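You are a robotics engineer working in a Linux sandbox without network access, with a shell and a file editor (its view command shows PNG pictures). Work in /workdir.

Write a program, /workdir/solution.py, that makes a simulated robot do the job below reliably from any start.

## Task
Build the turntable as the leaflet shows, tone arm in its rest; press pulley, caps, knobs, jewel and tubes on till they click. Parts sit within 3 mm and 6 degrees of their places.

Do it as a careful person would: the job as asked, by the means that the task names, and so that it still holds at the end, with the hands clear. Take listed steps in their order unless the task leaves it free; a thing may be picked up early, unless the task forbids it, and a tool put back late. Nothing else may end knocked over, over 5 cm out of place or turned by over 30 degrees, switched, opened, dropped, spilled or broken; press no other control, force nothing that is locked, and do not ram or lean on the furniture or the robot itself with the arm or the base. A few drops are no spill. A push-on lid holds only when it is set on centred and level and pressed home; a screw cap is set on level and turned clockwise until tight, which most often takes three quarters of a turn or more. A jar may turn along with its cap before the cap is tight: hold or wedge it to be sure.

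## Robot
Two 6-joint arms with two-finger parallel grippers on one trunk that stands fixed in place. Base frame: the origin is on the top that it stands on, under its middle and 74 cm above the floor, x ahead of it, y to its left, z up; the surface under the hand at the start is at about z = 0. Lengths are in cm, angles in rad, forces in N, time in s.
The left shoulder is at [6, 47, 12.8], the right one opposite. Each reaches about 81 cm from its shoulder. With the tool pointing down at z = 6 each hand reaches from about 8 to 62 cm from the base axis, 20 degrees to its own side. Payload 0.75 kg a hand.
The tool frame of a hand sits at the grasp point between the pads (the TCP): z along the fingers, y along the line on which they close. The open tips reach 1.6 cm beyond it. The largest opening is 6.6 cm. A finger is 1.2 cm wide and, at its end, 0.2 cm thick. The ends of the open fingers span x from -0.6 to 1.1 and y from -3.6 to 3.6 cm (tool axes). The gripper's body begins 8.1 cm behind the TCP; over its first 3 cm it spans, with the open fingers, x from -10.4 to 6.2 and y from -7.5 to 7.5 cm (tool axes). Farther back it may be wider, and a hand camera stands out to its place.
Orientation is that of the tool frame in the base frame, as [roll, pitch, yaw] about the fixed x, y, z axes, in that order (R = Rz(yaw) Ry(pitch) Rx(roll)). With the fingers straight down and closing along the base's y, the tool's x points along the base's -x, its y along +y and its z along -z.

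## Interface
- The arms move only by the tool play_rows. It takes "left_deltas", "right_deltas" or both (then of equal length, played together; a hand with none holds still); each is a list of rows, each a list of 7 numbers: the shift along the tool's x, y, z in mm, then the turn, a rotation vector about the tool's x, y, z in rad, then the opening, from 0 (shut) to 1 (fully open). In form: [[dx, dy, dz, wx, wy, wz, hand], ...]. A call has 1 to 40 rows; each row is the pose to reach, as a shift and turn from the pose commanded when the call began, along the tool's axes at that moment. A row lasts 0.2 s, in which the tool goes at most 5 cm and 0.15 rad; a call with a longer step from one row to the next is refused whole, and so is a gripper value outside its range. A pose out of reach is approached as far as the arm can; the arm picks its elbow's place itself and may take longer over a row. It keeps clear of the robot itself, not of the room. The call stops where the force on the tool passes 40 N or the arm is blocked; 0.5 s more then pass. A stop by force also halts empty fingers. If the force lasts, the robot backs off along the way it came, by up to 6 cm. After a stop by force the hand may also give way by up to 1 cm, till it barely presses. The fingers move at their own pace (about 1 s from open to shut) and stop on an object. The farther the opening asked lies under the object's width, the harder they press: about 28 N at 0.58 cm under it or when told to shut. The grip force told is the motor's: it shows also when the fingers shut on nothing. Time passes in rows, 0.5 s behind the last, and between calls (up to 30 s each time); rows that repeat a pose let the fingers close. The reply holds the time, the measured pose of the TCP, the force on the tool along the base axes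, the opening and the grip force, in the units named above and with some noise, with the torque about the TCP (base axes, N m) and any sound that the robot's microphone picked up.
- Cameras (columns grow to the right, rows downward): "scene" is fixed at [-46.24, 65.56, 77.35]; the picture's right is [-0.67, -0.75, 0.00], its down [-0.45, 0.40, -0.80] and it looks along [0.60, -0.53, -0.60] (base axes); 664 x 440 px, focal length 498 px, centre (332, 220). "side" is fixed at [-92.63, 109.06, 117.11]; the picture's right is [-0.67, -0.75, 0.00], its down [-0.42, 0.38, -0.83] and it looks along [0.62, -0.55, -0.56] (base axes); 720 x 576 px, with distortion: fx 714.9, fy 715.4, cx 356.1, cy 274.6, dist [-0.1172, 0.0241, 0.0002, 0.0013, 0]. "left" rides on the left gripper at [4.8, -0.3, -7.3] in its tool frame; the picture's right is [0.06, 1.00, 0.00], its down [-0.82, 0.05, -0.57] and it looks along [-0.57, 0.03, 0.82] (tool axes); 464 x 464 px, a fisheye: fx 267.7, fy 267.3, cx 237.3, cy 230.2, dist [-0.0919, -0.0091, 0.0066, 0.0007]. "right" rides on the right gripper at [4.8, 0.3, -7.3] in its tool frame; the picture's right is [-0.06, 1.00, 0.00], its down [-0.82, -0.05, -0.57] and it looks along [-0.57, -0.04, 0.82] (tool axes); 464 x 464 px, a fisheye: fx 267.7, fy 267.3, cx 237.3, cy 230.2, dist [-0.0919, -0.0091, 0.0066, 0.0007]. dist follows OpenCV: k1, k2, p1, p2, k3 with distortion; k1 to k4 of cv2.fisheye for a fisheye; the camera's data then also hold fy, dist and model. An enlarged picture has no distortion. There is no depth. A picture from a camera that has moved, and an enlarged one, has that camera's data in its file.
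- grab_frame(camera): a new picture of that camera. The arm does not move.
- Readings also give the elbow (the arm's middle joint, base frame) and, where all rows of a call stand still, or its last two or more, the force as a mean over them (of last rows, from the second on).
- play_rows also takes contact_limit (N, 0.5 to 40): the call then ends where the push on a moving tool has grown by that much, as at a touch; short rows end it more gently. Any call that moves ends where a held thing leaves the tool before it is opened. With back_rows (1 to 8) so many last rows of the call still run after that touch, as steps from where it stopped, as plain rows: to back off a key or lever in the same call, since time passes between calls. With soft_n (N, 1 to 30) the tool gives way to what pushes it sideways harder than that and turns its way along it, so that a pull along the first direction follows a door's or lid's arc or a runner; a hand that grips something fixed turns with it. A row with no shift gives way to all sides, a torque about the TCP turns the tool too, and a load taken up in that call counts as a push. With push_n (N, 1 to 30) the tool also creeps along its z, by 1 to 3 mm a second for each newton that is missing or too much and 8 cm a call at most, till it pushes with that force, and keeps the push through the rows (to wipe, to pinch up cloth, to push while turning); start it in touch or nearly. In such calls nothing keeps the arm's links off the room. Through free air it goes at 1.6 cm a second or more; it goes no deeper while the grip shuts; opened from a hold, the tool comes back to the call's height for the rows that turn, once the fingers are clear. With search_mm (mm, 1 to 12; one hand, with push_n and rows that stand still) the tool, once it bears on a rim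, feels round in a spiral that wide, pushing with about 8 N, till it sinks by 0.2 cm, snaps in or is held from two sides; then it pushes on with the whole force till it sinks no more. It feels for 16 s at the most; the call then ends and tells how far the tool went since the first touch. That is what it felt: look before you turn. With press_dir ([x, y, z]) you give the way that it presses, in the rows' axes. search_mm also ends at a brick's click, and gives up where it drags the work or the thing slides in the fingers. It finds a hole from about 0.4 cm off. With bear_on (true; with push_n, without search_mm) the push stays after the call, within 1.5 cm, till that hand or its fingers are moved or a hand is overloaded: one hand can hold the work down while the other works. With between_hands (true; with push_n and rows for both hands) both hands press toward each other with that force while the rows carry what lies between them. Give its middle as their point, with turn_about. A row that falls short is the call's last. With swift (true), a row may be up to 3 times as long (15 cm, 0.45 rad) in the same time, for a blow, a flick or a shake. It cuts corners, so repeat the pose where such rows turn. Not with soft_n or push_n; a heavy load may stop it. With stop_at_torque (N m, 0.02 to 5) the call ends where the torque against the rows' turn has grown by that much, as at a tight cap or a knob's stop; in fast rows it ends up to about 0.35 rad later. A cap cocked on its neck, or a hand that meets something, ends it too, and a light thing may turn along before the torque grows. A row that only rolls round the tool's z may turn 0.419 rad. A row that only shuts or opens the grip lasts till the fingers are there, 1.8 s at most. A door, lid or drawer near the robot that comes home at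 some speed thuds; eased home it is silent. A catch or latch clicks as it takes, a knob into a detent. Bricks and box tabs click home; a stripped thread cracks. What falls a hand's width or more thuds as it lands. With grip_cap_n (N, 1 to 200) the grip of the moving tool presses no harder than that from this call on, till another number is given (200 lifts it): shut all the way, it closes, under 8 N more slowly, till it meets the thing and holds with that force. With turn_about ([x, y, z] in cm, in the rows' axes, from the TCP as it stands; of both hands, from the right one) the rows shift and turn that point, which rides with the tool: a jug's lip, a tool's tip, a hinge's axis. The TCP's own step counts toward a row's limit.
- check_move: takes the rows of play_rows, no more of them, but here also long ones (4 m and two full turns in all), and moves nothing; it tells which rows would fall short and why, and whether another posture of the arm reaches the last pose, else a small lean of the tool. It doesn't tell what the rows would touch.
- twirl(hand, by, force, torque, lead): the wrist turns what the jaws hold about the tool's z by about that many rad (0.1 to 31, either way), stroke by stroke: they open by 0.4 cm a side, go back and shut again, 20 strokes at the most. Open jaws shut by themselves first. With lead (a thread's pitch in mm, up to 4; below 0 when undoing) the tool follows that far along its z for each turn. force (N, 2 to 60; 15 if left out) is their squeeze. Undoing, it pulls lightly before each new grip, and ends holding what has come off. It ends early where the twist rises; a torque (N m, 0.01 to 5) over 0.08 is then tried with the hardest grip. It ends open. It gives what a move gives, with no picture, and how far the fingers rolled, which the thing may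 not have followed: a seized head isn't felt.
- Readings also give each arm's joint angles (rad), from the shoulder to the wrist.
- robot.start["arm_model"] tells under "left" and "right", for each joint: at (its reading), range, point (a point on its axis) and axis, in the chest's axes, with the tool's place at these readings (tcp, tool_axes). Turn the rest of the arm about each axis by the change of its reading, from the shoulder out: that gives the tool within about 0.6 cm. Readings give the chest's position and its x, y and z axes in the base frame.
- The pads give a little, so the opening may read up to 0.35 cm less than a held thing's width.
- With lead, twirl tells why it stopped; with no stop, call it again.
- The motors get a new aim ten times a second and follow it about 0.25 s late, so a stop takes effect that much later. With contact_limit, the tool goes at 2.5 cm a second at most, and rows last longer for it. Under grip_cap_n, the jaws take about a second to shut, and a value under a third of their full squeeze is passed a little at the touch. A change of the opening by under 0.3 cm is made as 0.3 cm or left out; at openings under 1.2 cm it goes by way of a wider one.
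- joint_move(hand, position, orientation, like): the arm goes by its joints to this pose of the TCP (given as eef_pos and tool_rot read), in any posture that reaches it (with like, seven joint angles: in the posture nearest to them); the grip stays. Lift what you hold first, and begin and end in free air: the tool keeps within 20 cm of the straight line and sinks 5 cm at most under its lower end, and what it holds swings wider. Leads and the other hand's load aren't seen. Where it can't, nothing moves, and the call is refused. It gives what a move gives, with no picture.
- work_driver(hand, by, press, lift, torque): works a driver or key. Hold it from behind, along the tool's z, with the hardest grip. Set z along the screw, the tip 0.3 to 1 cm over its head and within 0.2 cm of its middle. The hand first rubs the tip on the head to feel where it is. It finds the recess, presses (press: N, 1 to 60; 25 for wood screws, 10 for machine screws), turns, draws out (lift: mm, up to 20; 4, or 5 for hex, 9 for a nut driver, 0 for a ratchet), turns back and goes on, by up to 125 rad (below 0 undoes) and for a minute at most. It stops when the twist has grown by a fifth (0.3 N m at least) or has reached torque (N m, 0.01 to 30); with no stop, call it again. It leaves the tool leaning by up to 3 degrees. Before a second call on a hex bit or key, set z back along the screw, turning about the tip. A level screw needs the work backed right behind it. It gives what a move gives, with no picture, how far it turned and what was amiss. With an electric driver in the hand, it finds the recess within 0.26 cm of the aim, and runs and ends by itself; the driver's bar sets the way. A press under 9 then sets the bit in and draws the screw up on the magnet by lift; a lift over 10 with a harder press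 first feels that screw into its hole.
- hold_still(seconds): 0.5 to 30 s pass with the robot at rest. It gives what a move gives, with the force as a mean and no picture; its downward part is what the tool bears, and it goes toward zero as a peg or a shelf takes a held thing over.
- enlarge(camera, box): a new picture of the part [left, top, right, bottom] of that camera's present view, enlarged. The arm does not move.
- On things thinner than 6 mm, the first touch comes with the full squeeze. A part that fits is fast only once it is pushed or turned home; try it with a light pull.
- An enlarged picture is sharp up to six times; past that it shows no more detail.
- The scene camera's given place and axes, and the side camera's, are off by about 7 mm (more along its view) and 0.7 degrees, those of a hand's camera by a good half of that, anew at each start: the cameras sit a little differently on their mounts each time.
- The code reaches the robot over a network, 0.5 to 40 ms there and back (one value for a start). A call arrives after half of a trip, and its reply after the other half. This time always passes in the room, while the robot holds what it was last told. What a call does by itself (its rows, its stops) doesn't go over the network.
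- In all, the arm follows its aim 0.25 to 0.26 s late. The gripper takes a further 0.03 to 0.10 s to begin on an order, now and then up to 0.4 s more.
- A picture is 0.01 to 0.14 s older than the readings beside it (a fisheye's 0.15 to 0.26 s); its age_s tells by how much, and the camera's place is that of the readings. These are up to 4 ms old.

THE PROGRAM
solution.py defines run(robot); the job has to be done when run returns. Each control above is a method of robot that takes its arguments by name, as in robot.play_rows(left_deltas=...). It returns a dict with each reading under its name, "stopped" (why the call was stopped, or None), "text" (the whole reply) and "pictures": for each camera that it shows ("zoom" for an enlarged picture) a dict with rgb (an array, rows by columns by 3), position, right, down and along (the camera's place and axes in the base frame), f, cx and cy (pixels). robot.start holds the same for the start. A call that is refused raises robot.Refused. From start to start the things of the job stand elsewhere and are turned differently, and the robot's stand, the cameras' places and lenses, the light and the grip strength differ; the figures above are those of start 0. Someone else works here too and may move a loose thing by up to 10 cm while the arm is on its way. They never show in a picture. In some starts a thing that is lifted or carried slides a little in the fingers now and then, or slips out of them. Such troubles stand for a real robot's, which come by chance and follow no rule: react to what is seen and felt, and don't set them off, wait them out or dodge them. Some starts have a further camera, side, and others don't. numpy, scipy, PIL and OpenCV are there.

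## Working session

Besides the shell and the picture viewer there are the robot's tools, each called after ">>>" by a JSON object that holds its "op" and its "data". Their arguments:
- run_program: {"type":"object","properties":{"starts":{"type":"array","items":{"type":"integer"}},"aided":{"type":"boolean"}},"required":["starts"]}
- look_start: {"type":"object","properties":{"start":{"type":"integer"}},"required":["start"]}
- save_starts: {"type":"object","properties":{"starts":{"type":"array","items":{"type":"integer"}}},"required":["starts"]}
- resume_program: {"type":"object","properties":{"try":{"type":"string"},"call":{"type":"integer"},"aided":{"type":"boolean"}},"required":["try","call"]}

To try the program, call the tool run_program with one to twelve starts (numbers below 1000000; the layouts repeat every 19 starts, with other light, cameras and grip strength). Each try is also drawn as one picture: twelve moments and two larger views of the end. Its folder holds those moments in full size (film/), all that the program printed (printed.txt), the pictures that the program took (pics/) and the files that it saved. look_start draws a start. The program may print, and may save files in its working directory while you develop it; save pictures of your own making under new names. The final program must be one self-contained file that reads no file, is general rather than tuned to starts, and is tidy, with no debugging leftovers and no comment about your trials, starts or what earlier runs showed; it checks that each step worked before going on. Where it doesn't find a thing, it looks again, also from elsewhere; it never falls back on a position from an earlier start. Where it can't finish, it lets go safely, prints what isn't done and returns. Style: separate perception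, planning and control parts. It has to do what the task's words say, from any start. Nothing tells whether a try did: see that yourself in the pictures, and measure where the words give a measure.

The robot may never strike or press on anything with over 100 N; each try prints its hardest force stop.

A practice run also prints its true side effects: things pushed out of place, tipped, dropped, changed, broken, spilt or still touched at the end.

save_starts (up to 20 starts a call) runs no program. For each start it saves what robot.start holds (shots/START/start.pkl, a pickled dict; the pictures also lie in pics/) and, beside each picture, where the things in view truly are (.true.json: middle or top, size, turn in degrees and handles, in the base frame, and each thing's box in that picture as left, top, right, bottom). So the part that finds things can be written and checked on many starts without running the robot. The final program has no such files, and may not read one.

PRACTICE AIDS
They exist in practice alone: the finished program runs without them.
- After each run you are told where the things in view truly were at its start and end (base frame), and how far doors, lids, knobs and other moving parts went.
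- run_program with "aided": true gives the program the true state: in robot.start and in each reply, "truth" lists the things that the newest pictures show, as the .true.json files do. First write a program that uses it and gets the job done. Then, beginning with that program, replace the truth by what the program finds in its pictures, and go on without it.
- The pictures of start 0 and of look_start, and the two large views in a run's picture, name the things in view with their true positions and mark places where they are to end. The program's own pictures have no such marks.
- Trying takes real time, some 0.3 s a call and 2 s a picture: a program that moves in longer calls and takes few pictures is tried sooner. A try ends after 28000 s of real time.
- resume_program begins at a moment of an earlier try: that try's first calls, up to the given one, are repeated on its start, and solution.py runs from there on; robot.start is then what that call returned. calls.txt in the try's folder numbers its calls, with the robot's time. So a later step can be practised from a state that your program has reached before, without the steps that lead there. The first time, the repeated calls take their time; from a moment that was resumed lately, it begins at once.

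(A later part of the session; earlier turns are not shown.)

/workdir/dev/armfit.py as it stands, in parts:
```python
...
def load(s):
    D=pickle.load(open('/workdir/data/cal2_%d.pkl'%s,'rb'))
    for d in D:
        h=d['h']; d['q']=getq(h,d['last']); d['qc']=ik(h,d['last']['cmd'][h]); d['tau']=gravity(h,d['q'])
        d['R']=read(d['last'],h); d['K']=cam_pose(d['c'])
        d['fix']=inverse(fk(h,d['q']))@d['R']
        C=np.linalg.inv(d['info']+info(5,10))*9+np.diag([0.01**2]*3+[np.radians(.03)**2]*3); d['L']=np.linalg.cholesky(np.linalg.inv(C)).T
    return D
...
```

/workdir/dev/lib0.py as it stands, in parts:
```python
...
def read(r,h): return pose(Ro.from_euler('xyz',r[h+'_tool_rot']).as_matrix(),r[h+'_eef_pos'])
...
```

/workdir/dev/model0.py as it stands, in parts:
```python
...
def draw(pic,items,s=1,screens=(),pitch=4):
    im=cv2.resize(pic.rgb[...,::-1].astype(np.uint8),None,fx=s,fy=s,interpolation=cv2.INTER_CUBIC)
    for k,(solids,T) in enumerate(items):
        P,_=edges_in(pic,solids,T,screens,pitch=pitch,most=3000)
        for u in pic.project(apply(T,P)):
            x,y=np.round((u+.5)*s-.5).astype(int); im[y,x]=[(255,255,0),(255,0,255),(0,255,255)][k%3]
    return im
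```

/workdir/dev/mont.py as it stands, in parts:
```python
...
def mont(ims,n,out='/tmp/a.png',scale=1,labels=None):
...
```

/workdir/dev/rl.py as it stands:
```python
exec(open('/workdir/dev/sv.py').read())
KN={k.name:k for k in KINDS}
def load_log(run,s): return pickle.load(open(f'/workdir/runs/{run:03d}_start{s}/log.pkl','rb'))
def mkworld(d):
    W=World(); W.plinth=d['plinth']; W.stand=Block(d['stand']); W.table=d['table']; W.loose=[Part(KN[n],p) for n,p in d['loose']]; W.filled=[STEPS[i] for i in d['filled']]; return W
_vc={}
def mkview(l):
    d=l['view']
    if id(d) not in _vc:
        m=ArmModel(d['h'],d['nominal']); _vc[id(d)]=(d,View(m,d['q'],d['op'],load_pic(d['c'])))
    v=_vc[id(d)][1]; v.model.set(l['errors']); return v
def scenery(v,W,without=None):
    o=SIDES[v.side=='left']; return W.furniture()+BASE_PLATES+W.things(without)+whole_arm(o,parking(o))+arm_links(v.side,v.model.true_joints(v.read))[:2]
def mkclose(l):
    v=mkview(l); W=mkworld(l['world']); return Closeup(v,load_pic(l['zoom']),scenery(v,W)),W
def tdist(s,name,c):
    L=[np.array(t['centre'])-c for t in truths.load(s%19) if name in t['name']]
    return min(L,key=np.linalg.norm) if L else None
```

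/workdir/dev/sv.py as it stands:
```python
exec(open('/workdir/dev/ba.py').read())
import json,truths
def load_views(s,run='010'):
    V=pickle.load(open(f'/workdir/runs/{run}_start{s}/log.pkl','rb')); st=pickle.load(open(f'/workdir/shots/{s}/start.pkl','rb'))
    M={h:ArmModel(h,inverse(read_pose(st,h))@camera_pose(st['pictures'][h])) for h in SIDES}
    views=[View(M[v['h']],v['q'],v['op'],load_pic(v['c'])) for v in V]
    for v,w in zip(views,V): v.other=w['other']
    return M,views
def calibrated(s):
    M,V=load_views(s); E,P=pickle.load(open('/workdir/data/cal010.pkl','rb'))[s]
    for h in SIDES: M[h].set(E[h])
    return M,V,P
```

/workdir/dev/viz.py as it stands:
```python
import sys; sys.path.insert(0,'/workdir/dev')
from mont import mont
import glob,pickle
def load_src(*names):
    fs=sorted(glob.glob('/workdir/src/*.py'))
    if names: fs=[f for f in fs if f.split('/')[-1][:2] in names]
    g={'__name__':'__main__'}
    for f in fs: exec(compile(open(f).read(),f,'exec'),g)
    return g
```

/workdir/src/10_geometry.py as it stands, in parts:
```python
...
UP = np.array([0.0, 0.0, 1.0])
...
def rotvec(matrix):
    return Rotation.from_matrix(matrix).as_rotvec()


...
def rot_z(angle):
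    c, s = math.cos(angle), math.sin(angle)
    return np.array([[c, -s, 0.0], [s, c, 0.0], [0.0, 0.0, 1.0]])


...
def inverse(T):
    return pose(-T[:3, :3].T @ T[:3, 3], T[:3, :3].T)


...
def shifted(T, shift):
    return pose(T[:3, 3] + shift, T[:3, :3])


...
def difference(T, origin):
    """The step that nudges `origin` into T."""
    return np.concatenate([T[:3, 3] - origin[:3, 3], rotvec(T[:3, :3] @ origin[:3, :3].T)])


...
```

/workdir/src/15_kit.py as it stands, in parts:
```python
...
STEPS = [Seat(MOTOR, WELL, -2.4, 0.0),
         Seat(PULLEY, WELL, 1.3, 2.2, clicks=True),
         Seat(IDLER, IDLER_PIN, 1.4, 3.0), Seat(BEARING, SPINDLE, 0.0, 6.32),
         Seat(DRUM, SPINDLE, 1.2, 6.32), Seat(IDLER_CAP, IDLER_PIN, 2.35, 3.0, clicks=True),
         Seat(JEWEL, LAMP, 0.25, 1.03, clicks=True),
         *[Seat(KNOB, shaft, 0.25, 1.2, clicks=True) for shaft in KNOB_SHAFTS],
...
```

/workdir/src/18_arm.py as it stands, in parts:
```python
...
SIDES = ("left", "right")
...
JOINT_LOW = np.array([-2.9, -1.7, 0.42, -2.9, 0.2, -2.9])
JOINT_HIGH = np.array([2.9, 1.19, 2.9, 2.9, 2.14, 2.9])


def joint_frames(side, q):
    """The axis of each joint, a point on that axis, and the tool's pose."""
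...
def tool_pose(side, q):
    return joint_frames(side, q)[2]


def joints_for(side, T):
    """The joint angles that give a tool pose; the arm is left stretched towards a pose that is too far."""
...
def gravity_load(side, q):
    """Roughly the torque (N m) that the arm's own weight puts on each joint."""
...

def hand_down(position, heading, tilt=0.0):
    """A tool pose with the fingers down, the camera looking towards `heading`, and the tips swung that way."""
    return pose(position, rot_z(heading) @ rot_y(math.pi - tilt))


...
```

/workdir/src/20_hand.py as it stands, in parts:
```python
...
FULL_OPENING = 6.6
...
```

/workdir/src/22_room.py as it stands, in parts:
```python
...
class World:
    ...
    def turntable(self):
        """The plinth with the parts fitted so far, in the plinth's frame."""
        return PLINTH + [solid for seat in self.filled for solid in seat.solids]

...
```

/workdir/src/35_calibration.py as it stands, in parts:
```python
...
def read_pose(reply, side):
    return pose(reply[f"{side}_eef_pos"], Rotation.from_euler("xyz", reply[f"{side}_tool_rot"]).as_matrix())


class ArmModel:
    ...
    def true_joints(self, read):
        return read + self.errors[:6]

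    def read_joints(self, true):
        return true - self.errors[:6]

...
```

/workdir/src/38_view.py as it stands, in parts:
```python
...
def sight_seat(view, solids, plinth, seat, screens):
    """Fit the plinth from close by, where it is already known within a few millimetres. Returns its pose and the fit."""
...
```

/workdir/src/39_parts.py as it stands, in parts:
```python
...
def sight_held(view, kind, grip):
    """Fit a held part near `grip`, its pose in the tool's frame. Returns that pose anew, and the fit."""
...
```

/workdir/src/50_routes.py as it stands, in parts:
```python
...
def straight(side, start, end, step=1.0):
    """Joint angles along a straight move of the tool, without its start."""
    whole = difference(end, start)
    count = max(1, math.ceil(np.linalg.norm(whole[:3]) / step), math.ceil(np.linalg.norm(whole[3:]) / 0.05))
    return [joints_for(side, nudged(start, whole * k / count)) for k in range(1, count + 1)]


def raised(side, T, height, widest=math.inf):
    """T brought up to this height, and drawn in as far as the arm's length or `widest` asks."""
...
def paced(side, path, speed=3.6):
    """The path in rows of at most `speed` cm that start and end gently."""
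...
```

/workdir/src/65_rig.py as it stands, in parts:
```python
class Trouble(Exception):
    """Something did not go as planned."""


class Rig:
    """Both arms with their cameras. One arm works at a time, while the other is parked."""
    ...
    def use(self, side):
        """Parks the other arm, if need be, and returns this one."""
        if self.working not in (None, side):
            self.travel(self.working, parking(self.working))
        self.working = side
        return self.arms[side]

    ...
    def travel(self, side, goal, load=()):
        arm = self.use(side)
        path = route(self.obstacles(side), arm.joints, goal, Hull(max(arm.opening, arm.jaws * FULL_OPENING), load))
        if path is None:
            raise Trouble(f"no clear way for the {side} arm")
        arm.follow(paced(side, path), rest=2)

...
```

```bash
cd /workdir && ls exp runs | tr '\n' ' '; echo; for f in runs/00[5-9]*/log.pkl; do python3 - "$f" <<'E'
import pickle,sys
L=pickle.load(open(sys.argv[1],'rb'))
e=L[len(L)//2] if isinstance(L,list) else L
print(sys.argv[1],len(L),{k:(type(v).__name__) for k,v in e.items()} if isinstance(e,dict) else [type(x).__name__ for x in e])
E
done; python3 - <<'E'
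import pickle
s=pickle.load(open('/workdir/shots/0/start.pkl','rb')); print(s.keys()); print(s['text'][-300:])
E
```

```text
exp: e1.py e2.py e3.py e4.py e5.py e6.py e7.py e8.py  runs: 002_start1 003_start1 004_start1 005_start1 005_start14 005_start18 005_start3 006_start1 007_start1 007_start14 008_start1 009_start1 010_start0 010_start1 010_start14 010_start18 010_start3 010_start7 011_start2 011_start4 011_start5 011_start6 012_start1 
runs/005_start1/log.pkl 10 ['str', 'dict', 'dict']
runs/005_start14/log.pkl 10 ['str', 'dict', 'dict']
runs/005_start18/log.pkl 10 ['str', 'dict', 'dict']
runs/005_start3/log.pkl 10 ['str', 'dict', 'dict']
runs/006_start1/log.pkl 162 ['str', 'dict', 'dict']
runs/007_start1/log.pkl 341 ['str', 'dict', 'dict']
runs/007_start14/log.pkl 341 ['str', 'dict', 'dict']
runs/008_start1/log.pkl 197 ['str', 'dict', 'dict']
runs/009_start1/log.pkl 2 ['list', 'list']
dict_keys(['stopped', 'text', 'time_s', 'left_eef_pos', 'left_tool_rot', 'left_contact_force', 'left_wrist_torque', 'left_opening', 'left_grip_force', 'left_joint angles', 'left_elbow', 'right_eef_pos', 'right_tool_rot', 'right_contact_force', 'right_wrist_torque', 'right_opening', 'right_grip_force', 'right_joint angles', 'right_elbow', 'chest position', 'chest axes', 'pictures', 'arm_model'])
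ce: [0.6, 0.1, -0.2]
right_wrist_torque: [0.01, 0.04, -0.01]
right_opening: 6.59
right_grip_force: 0.0
right_joint angles: [1.07, 0.382, 0.0, 0.962, 0.0, 1.822, 1.063]
right_elbow: [14.0, -32.4, 38.39]
chest position: [-0.01, 0.0, 12.8]
chest axes: [[1.0, 0.0, 0.0], [0.0, 1.0, 0.0], [0.0, 0.0, 1.0]]
```

```bash
cd /workdir && python3 - <<'E'
import pickle
for r in ('007_start1','008_start1'):
    L=pickle.load(open(f'/workdir/runs/{r}/log.pkl','rb'))
    e=L[100]; print(e[0],{k:str(v)[:150] for k,v in e[1].items()},{k:str(v)[:70] for k,v in e[2].items() if k!='text'})
E
sed -n 1,60p exp/e4.py | cut -c1-220 | grep -n "aim\|cmd\|LOG" | head -20
```

```text
grab_frame {'camera': 'left'} {'stopped': 'None', 'taken': '', 'truth': "[{'name': 'turntable plinth', 'centre': [31.6, -2.3, 5.5], 'size': [34", 'pictures': "{'left': {'position': array([27.5 ,  9.08, 22.56]), 'right': array([8.", 'n': '100', 'cmd': "{'left': array([[-4.96138938e-01,  8.68243142e-01,  6.07594963e-17,\n  "}
play_rows {'right_deltas': '[[-2.6240284176688533, 0.0, -26.15275819543248, 0.0, 0.0, 0.0, 1.0], [-5.248056835337636, 0.0, -52.30551639086496, 0.0, 0.0, 0.0, 1.0], [-7.8720852530'} {'stopped': 'None', 'time_s': '95.6', 'left_eef_pos': '[24.91, 55.05, 29.25]', 'left_tool_rot': '[-3.131, -0.023, -3.129]', 'left_contact_force': '[-1.1, -0.7, -2.7]', 'left_wrist_torque': '[0.0, -0.05, 0.08]', 'left_opening': '6.6', 'left_grip_force': '0.0', 'left_joint angles': '[-0.403, -0.464, 0.0, 1.801, 0.0, 1.831, -0.391]', 'left_elbow': '[-1.49, 43.81, 42.29]', 'right_eef_pos': '[38.24, -17.05, 18.04]', 'right_tool_rot': '[-3.099, 0.096, 2.505]', 'right_contact_force': '[1.2, 1.1, -3.3]', 'right_wrist_torque': '[0.03, -0.09, -0.04]', 'right_opening': '6.6', 'right_grip_force': '0.0', 'right_joint angles': '[0.794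, 0.3, 0.0, 1.33, -0.101, 1.539, 1.438]', 'right_elbow': '[16.21, -36.6, 39.71]', "right joints allow a turn about the tool's z of": '[1.571, -4.363]', 'chest position': '[-0.01, 0.0, 12.81]', 'chest axes': '[[1.0, 0.0, 0.0], [0.0, 1.0, 0.0], [0.0, 0.0, 1.0]]', 'truth': "[{'name': 'turntable plinth', 'centre': [31.6, -2.3, 5.5], 'size': [34", 'pictures': '{}', 'n': '100', 'cmd': "{'left': array([[-1.0000000e+00,  0.0000000e+00,  1.2246468e-16,  2.50"}
```

```bash
cd /workdir && cat > /tmp/k.py <<'E'
exec(open('/workdir/dev/rl.py').read())
def jac(side,q):
    axes,pts,T=joint_frames(side,q)
    return np.vstack([np.cross(axes,(T[:3,3]-pts)/100).T,axes.T])
for run in ('007_start1','007_start14','008_start1'):
    L=pickle.load(open(f'/workdir/runs/{run}/log.pkl','rb'))
    X=[];Y=[];G=[]
    for name,a,r in L:
        if name!='play_rows' or 'cmd' not in r: continue
        for side in SIDES:
            if side+'_deltas' not in a: continue
            q=joints_for(side,read_pose(r,side)); aim=joints_for(side,r['cmd'][side])
            if np.abs(aim-q).max()>0.1: continue
            tau=jac(side,q).T@np.r_[r[side+'_contact_force'],r[side+'_wrist_torque']]
            X.append(np.degrees(aim-q));Y.append(tau);G.append(gravity_load(side,q))
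    X,Y,G=map(np.array,(X,Y,G)); print(run,len(X))
    for j in range(6):
        A=np.c_[X[:,j],G[:,j],np.ones(len(X))]; c=np.linalg.lstsq(A,Y[:,j],rcond=None)[0]
        print(j,c.round(3),'res',(Y[:,j]-A@c).std().round(3),'sd',Y[:,j].std().round(3),X[:,j].std().round(3))
E
python3 /tmp/k.py
```

```text
007_start1 100
0 [-0.703  0.     0.012] res 0.282 sd 0.325 0.228
1 [0.424 0.084 0.319] res 0.749 sd 0.796 0.681
2 [ -3.488   5.835 -27.082] res 1.421 sd 2.289 0.533
3 [-0.047  0.385  0.054] res 0.15 sd 0.154 0.116
4 [ 1.682  3.259 -0.423] res 1.571 sd 1.635 0.264
5 [ -0.215 -10.147   0.012] res 0.04 sd 0.078 0.314
007_start14 100
0 [-0.806  0.     0.03 ] res 0.285 sd 0.383 0.318
1 [ 0.465  0.114 -0.085] res 0.849 sd 0.896 0.656
2 [ -3.57    3.731 -18.946] res 1.25 sd 2.278 0.545
3 [-0.184  0.118 -0.004] res 0.172 sd 0.177 0.191
4 [ 1.795  3.136 -1.117] res 1.519 sd 1.594 0.29
5 [ -0.221 -11.581   0.012] res 0.047 sd 0.081 0.3
008_start1 74
0 [ 0.121  0.    -0.075] res 0.263 sd 0.268 0.434
1 [-1.656 -0.127 -0.229] res 0.68 sd 1.096 0.566
2 [-1.545  0.247 -2.1  ] res 0.781 sd 1.237 0.607
3 [ 0.005 -0.027 -0.024] res 0.182 sd 0.182 0.855
4 [ 0.185 -0.109  0.01 ] res 0.486 sd 0.493 0.378
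5 [-0.01  -0.78   0.007] res 0.063 sd 0.064 0.999
```

```bash
cd /workdir && cat > /tmp/v1.py <<'E'
exec(open('/workdir/dev/rl.py').read())
L=load_log(12,1)
ims=[];lab=[]
for l in L:
    if l['what'] in('seat','pushed','after') and l['step'] in (2,):
        im=cv2.imdecode(l['view']['c']['png'],1)[110:260,162:312]
        ims.append(im);lab.append(l['what']+' '+l['kind'])
mont(ims,5,scale=2,labels=lab)
E
python3 /tmp/v1.py; grep -n "def draw" -A14 dev/ba.py | head -40
```

```text
(no output)
```

View /tmp/a.png

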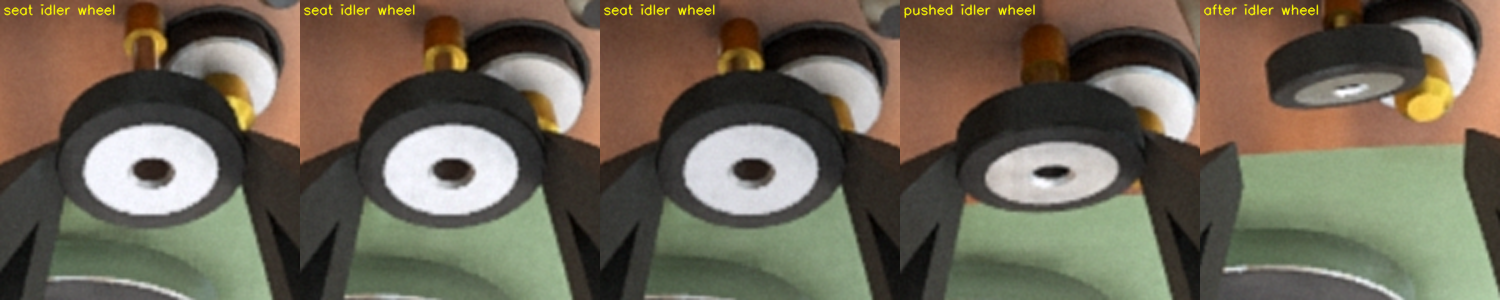

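```bash
cd /workdir && grep -n "def draw" -A12 dev/*.py | head -30; sed -n 1,12p dev/ba.py
```

```text
dev/model0.py:22:def draw(pic,items,s=1,screens=(),pitch=4):
dev/model0.py-23-    im=cv2.resize(pic.rgb[...,::-1].astype(np.uint8),None,fx=s,fy=s,interpolation=cv2.INTER_CUBIC)
dev/model0.py-24-    for k,(solids,T) in enumerate(items):
dev/model0.py-25-        P,_=edges_in(pic,solids,T,screens,pitch=pitch,most=3000)
dev/model0.py-26-        for u in pic.project(apply(T,P)):
dev/model0.py-27-            x,y=np.round((u+.5)*s-.5).astype(int); im[y,x]=[(255,255,0),(255,0,255),(0,255,255)][k%3]
dev/model0.py-28-    return im
exec(open('/workdir/dev/viz.py').read()); globals().update(load_src()); exec(open('/workdir/dev/model0.py').read())
import lib0
np.set_printoptions(precision=3,suppress=True,linewidth=200)
def bundle(make,p,views,poses,priors,free=None,reaches=(6,4,3,2,2),psig=0.1,verbose=True):
    """views: dict(pic,key,arg,screens,pre). model in camera = pre@poses[key]"""
    p=dict(p); p0=dict(p); free=list(p) if free is None else free; keys=list(poses); n=len(free); N=n+6*len(keys); poses=dict(poses); start=dict(poses)
    for reach in reaches:
        H=np.zeros((N,N)); g=np.zeros(N); rows=[]; cache={}
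        def models(arg):
            if arg not in cache: cache[arg]=[make(p,arg)]+[make({**p,k:p[k]+1e-5},arg) for k in free]
            return cache[arg]
        for v in views:
```

```bash
cd /workdir && cat > /tmp/v1.py <<'E'
exec(open('/workdir/dev/rl.py').read())
L=load_log(12,1)
ims=[];lab=[]
for l in L:
    if l['what']=='seat' and l['step'] in (2,16,17):
        v=mkview(l); W=mkworld(l['world']); seat=STEPS[l['step']]; kind=seat.kind
        g,hf=sight_held(v,kind,l['grip'])
        P,pf=sight_seat(v,W.turntable(),W.plinth,seat,[v.hand,(kind.solids,hf.pose)])
        im=draw(v.picture,[(W.turntable(),inverse(v.camera)@P),(kind.solids,hf.pose)],4,[v.hand,(kind.solids,hf.pose)],pitch=2)
        ims.append(im[4*105:4*245,4*175:4*300]);lab.append(l['kind'])
mont([ims[i] for i in (0,3,5)],3,labels=None)
E
python3 /tmp/v1.py
```

```text
(no output)
```

View /tmp/a.png

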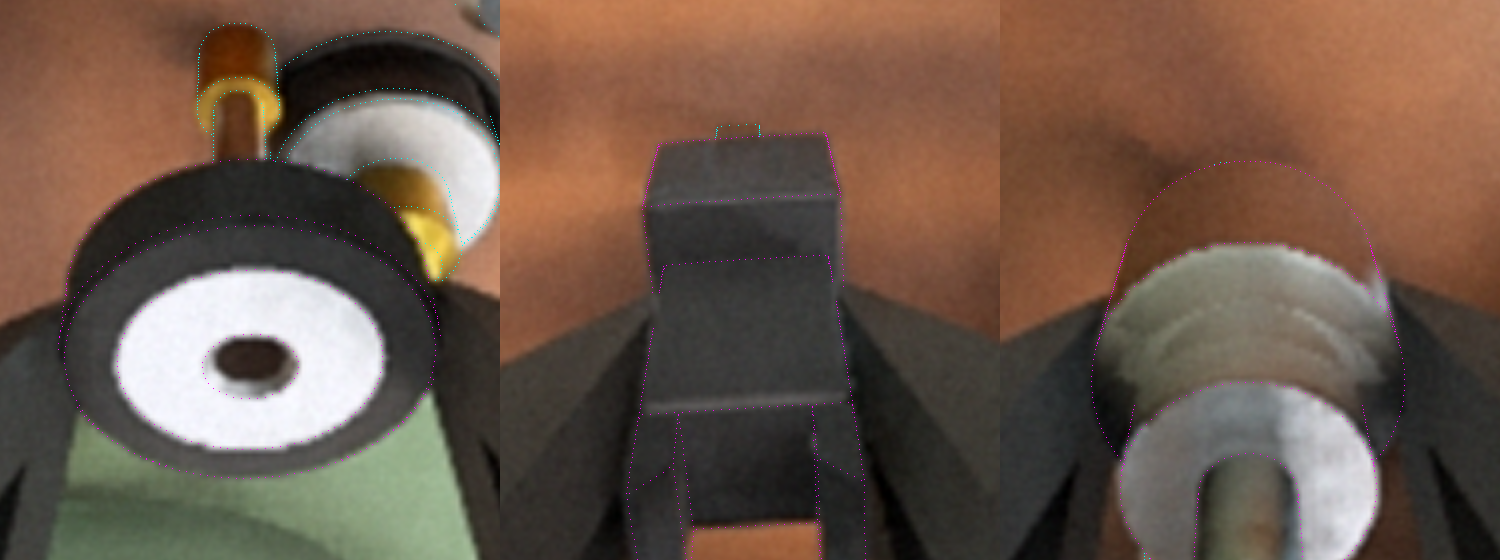

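```bash
cd /workdir
python3 - <<'E'
import re
def sub(path, a, b):
    s=open(path).read(); assert s.count(a)==1,(path,a,s.count(a)); open(path,'w').write(s.replace(a,b))
# --- arm: windup
sub('src/18_arm.py','''def hand_down(''','''def wind_up(side, q, force, point):
    """How far each joint's aim must lead it for the hand to push with this force at this point."""
    axes, points, _ = joint_frames(side, q)
    return np.cross(axes, (point - points) / 100) @ force / JOINT_STIFFNESS


def hand_down(''')
sub('src/18_arm.py','''JOINT_HIGH = np.array([2.9, 1.19, 2.9, 2.9, 2.14, 2.9])
''','''JOINT_HIGH = np.array([2.9, 1.19, 2.9, 2.9, 2.14, 2.9])
JOINT_STIFFNESS = np.array([43.0, 265.0, 227.0, 10.4, 37.0, 10.4])     # N m / rad
''')
E
cat > src/60_control.py <<'E'
# =============================================================================
# Control: driving one arm
# =============================================================================

# How far (degrees) a joint's aim must lead it to move it forward or backward, and the same per N m of load.
LEAD_FORWARD = np.radians([[0.28, 0.08, -0.15, 0.14, 0.2, 0.37], [0.0, -0.055, 0.0, -0.9, -1.0, 0.0]])
LEAD_BACKWARD = np.radians([[-0.28, -0.31, -1.13, -0.14, -0.08, -0.37], [0.0, -0.18, 0.0, -0.9, -1.0, 0.0]])
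JOINT_TOLERANCE = np.radians([0.05, 0.05, 0.07, 0.1, 0.1, 0.25])


class Trouble(Exception):
    """Something did not go as planned."""


class Arm:
    """Drives an arm by its joints, making up for their friction and sag. Poses given and returned are true ones."""

    def __init__(self, robot, side, model):
        self.robot, self.side, self.model = robot, side, model
        self.aim = None
        self.aim_known = False
        self.jaws = 1.0
        self.holding = None      # the width of what the fingers should have between them
        self.clicked = False
        self.trim = np.zeros((2, 6))
        self.note(robot.start)

    def note(self, reply):
        self.read = joints_for(self.side, read_pose(reply, self.side))
        self.opening = reply[f"{self.side}_opening"]
        self.clicked |= any(sound in str(reply.get("heard")) for sound in ("snap", "click"))

    @property
    def joints(self):
        return self.model.true_joints(self.read)

    @property
    def pose(self):
        return tool_pose(self.side, self.joints)

    @property
    def holds(self):
        return self.holding is not None and abs(self.opening + 0.1 - self.holding) < 0.35

    def lead(self, q, forward):
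        load = gravity_load(self.side, q)
        return np.where(forward, LEAD_FORWARD[0] + LEAD_FORWARD[1] * load + self.trim[0],
                        LEAD_BACKWARD[0] + LEAD_BACKWARD[1] * load + self.trim[1])

    def jump(self, q):
        """Goes to these joint readings in the robot's own way, which also makes the arm's aim known."""
        T = tool_pose(self.side, q)
        flip = -1.0 if self.side == "left" else 1.0
        like = [flip * q[0], q[1], 0.0, q[2], flip * q[3], q[4], flip * q[5]]
        self.note(self.robot.joint_move(hand=self.side, position=T[:3, 3].tolist(), like=np.array(like).tolist(),
                                        orientation=Rotation.from_matrix(T[:3, :3]).as_euler("xyz").tolist()))
        self.aim, self.aim_known = q.copy(), True

    def rows_to(self, aims):
        back = inverse(tool_pose(self.side, self.aim))
        steps = [back @ tool_pose(self.side, aim) for aim in aims]
        return [(10 * step[:3, 3]).tolist() + rotvec(step[:3, :3]).tolist() + [self.jaws] for step in steps]

    def play(self, aims):
        for first in range(0, len(aims), 40):
            batch = aims[first:first + 40]
            reply = self.robot.play_rows(**{f"{self.side}_deltas": self.rows_to(batch)})
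            self.aim = batch[-1]
            self.note(reply)
            if reply["stopped"]:
                self.aim, self.aim_known = self.read.copy(), False
                raise Trouble(f"the {self.side} arm was stopped: {reply['stopped']}")
            if self.holding and not self.holds:
                raise Trouble(f"the {self.side} hand does not hold the part")

    def follow(self, path, rest=1, free=True):
        """Runs through true joint angles, a row each. In `free` air, what the joints miss trims their leads."""
        at, aim, aims = self.read, self.aim, []
        way = np.zeros(6, int)
        for q in map(self.model.read_joints, path):
            moves, forward = np.abs(q - at) > JOINT_TOLERANCE, q > at
            aim, at = np.where(moves, q + self.lead(q, forward), aim), np.where(moves, q, at)
            way = np.where(moves, np.where(forward, 1, -1), way)
            aims.append(aim)
        self.play(aims + [aim] * rest)
        if free and self.aim_known:
            self.trim += 0.45 * np.clip(at - self.read, -0.02, 0.02) * [way > 0, way < 0]

    def reach(self, *poses, speed=2.0, **options):
        """Takes the tool through these poses in straight lines."""
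        poses = [self.pose, *poses]
        path = [self.joints] + [q for a, b in zip(poses, poses[1:]) for q in straight(self.side, a, b)]
        self.follow(paced(self.side, path, speed), **options)

    def settle(self, goal, aside, along):
        """Corrects the tool till it is near enough to the goal, sideways and in height."""
        for _ in range(4):
            miss = difference(goal, self.pose)
            if np.linalg.norm(miss[:2]) < aside and abs(miss[2]) < along and abs(miss[5]) < 0.012:
                break
            self.follow([joints_for(self.side, goal)])

    def press(self, tool, point, force, wiggle=0.0):
        """Pushes straight down at a point, with the tool drawn towards a pose. A side force may circle meanwhile."""
        q = self.model.read_joints(joints_for(self.side, tool))
        sinking = joints_for(self.side, shifted(tool, -0.5 * UP)) > joints_for(self.side, tool)
        pushes = [-force * UP]
        if wiggle:
            pushes += [rot_z(k * math.pi / 3) @ [wiggle, 0.0, -force] for k in range(7)] + pushes
        aims = [q + self.lead(q, sinking) + wind_up(self.side, self.joints, push, point) for push in pushes]
        self.play(self.ramp(aims[0]) + aims)

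    def relax(self):
        """Takes the load off the joints, leaving the tool where it is."""
        self.play(self.ramp(self.read + (self.lead(self.read, True) + self.lead(self.read, False)) / 2))

    def ramp(self, aim):
        return list(np.linspace(self.aim, aim, 2 + int(np.abs(aim - self.aim).max() / 0.03))[1:])

    def set_jaws(self, opening, holding=None):
        self.jaws, self.holding = opening / FULL_OPENING, None
        self.play([self.aim])
        self.holding = holding


E
python3 - <<'E'
def sub(path, a, b):
    s=open(path).read(); assert s.count(a)==1,(path,a,s.count(a)); open(path,'w').write(s.replace(a,b))
sub('/workdir/src/65_rig.py','''class Trouble(Exception):
    """Something did not go as planned."""


''','')
sub('/workdir/src/65_rig.py','''        arm = self.use(side)
        path =''','''        arm = self.use(side)
        if not arm.aim_known:
            arm.reach(raised(side, arm.pose, max(arm.pose[2, 3] + 3.0, 16.0)))
            arm.jump(arm.read)
        path =''')
E
grep -n "reply" src/6*.py src/70*.py | head -20
```

```text
src/60_control.py:28:    def note(self, reply):
src/60_control.py:29:        self.read = joints_for(self.side, read_pose(reply, self.side))
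src/60_control.py:30:        self.opening = reply[f"{self.side}_opening"]
src/60_control.py:31:        self.clicked |= any(sound in str(reply.get("heard")) for sound in ("snap", "click"))
src/60_control.py:67:            reply = self.robot.play_rows(**{f"{self.side}_deltas": self.rows_to(batch)})
src/60_control.py:69:            self.note(reply)
src/60_control.py:70:            if reply["stopped"]:
src/60_control.py:72:                raise Trouble(f"the {self.side} arm was stopped: {reply['stopped']}")
```

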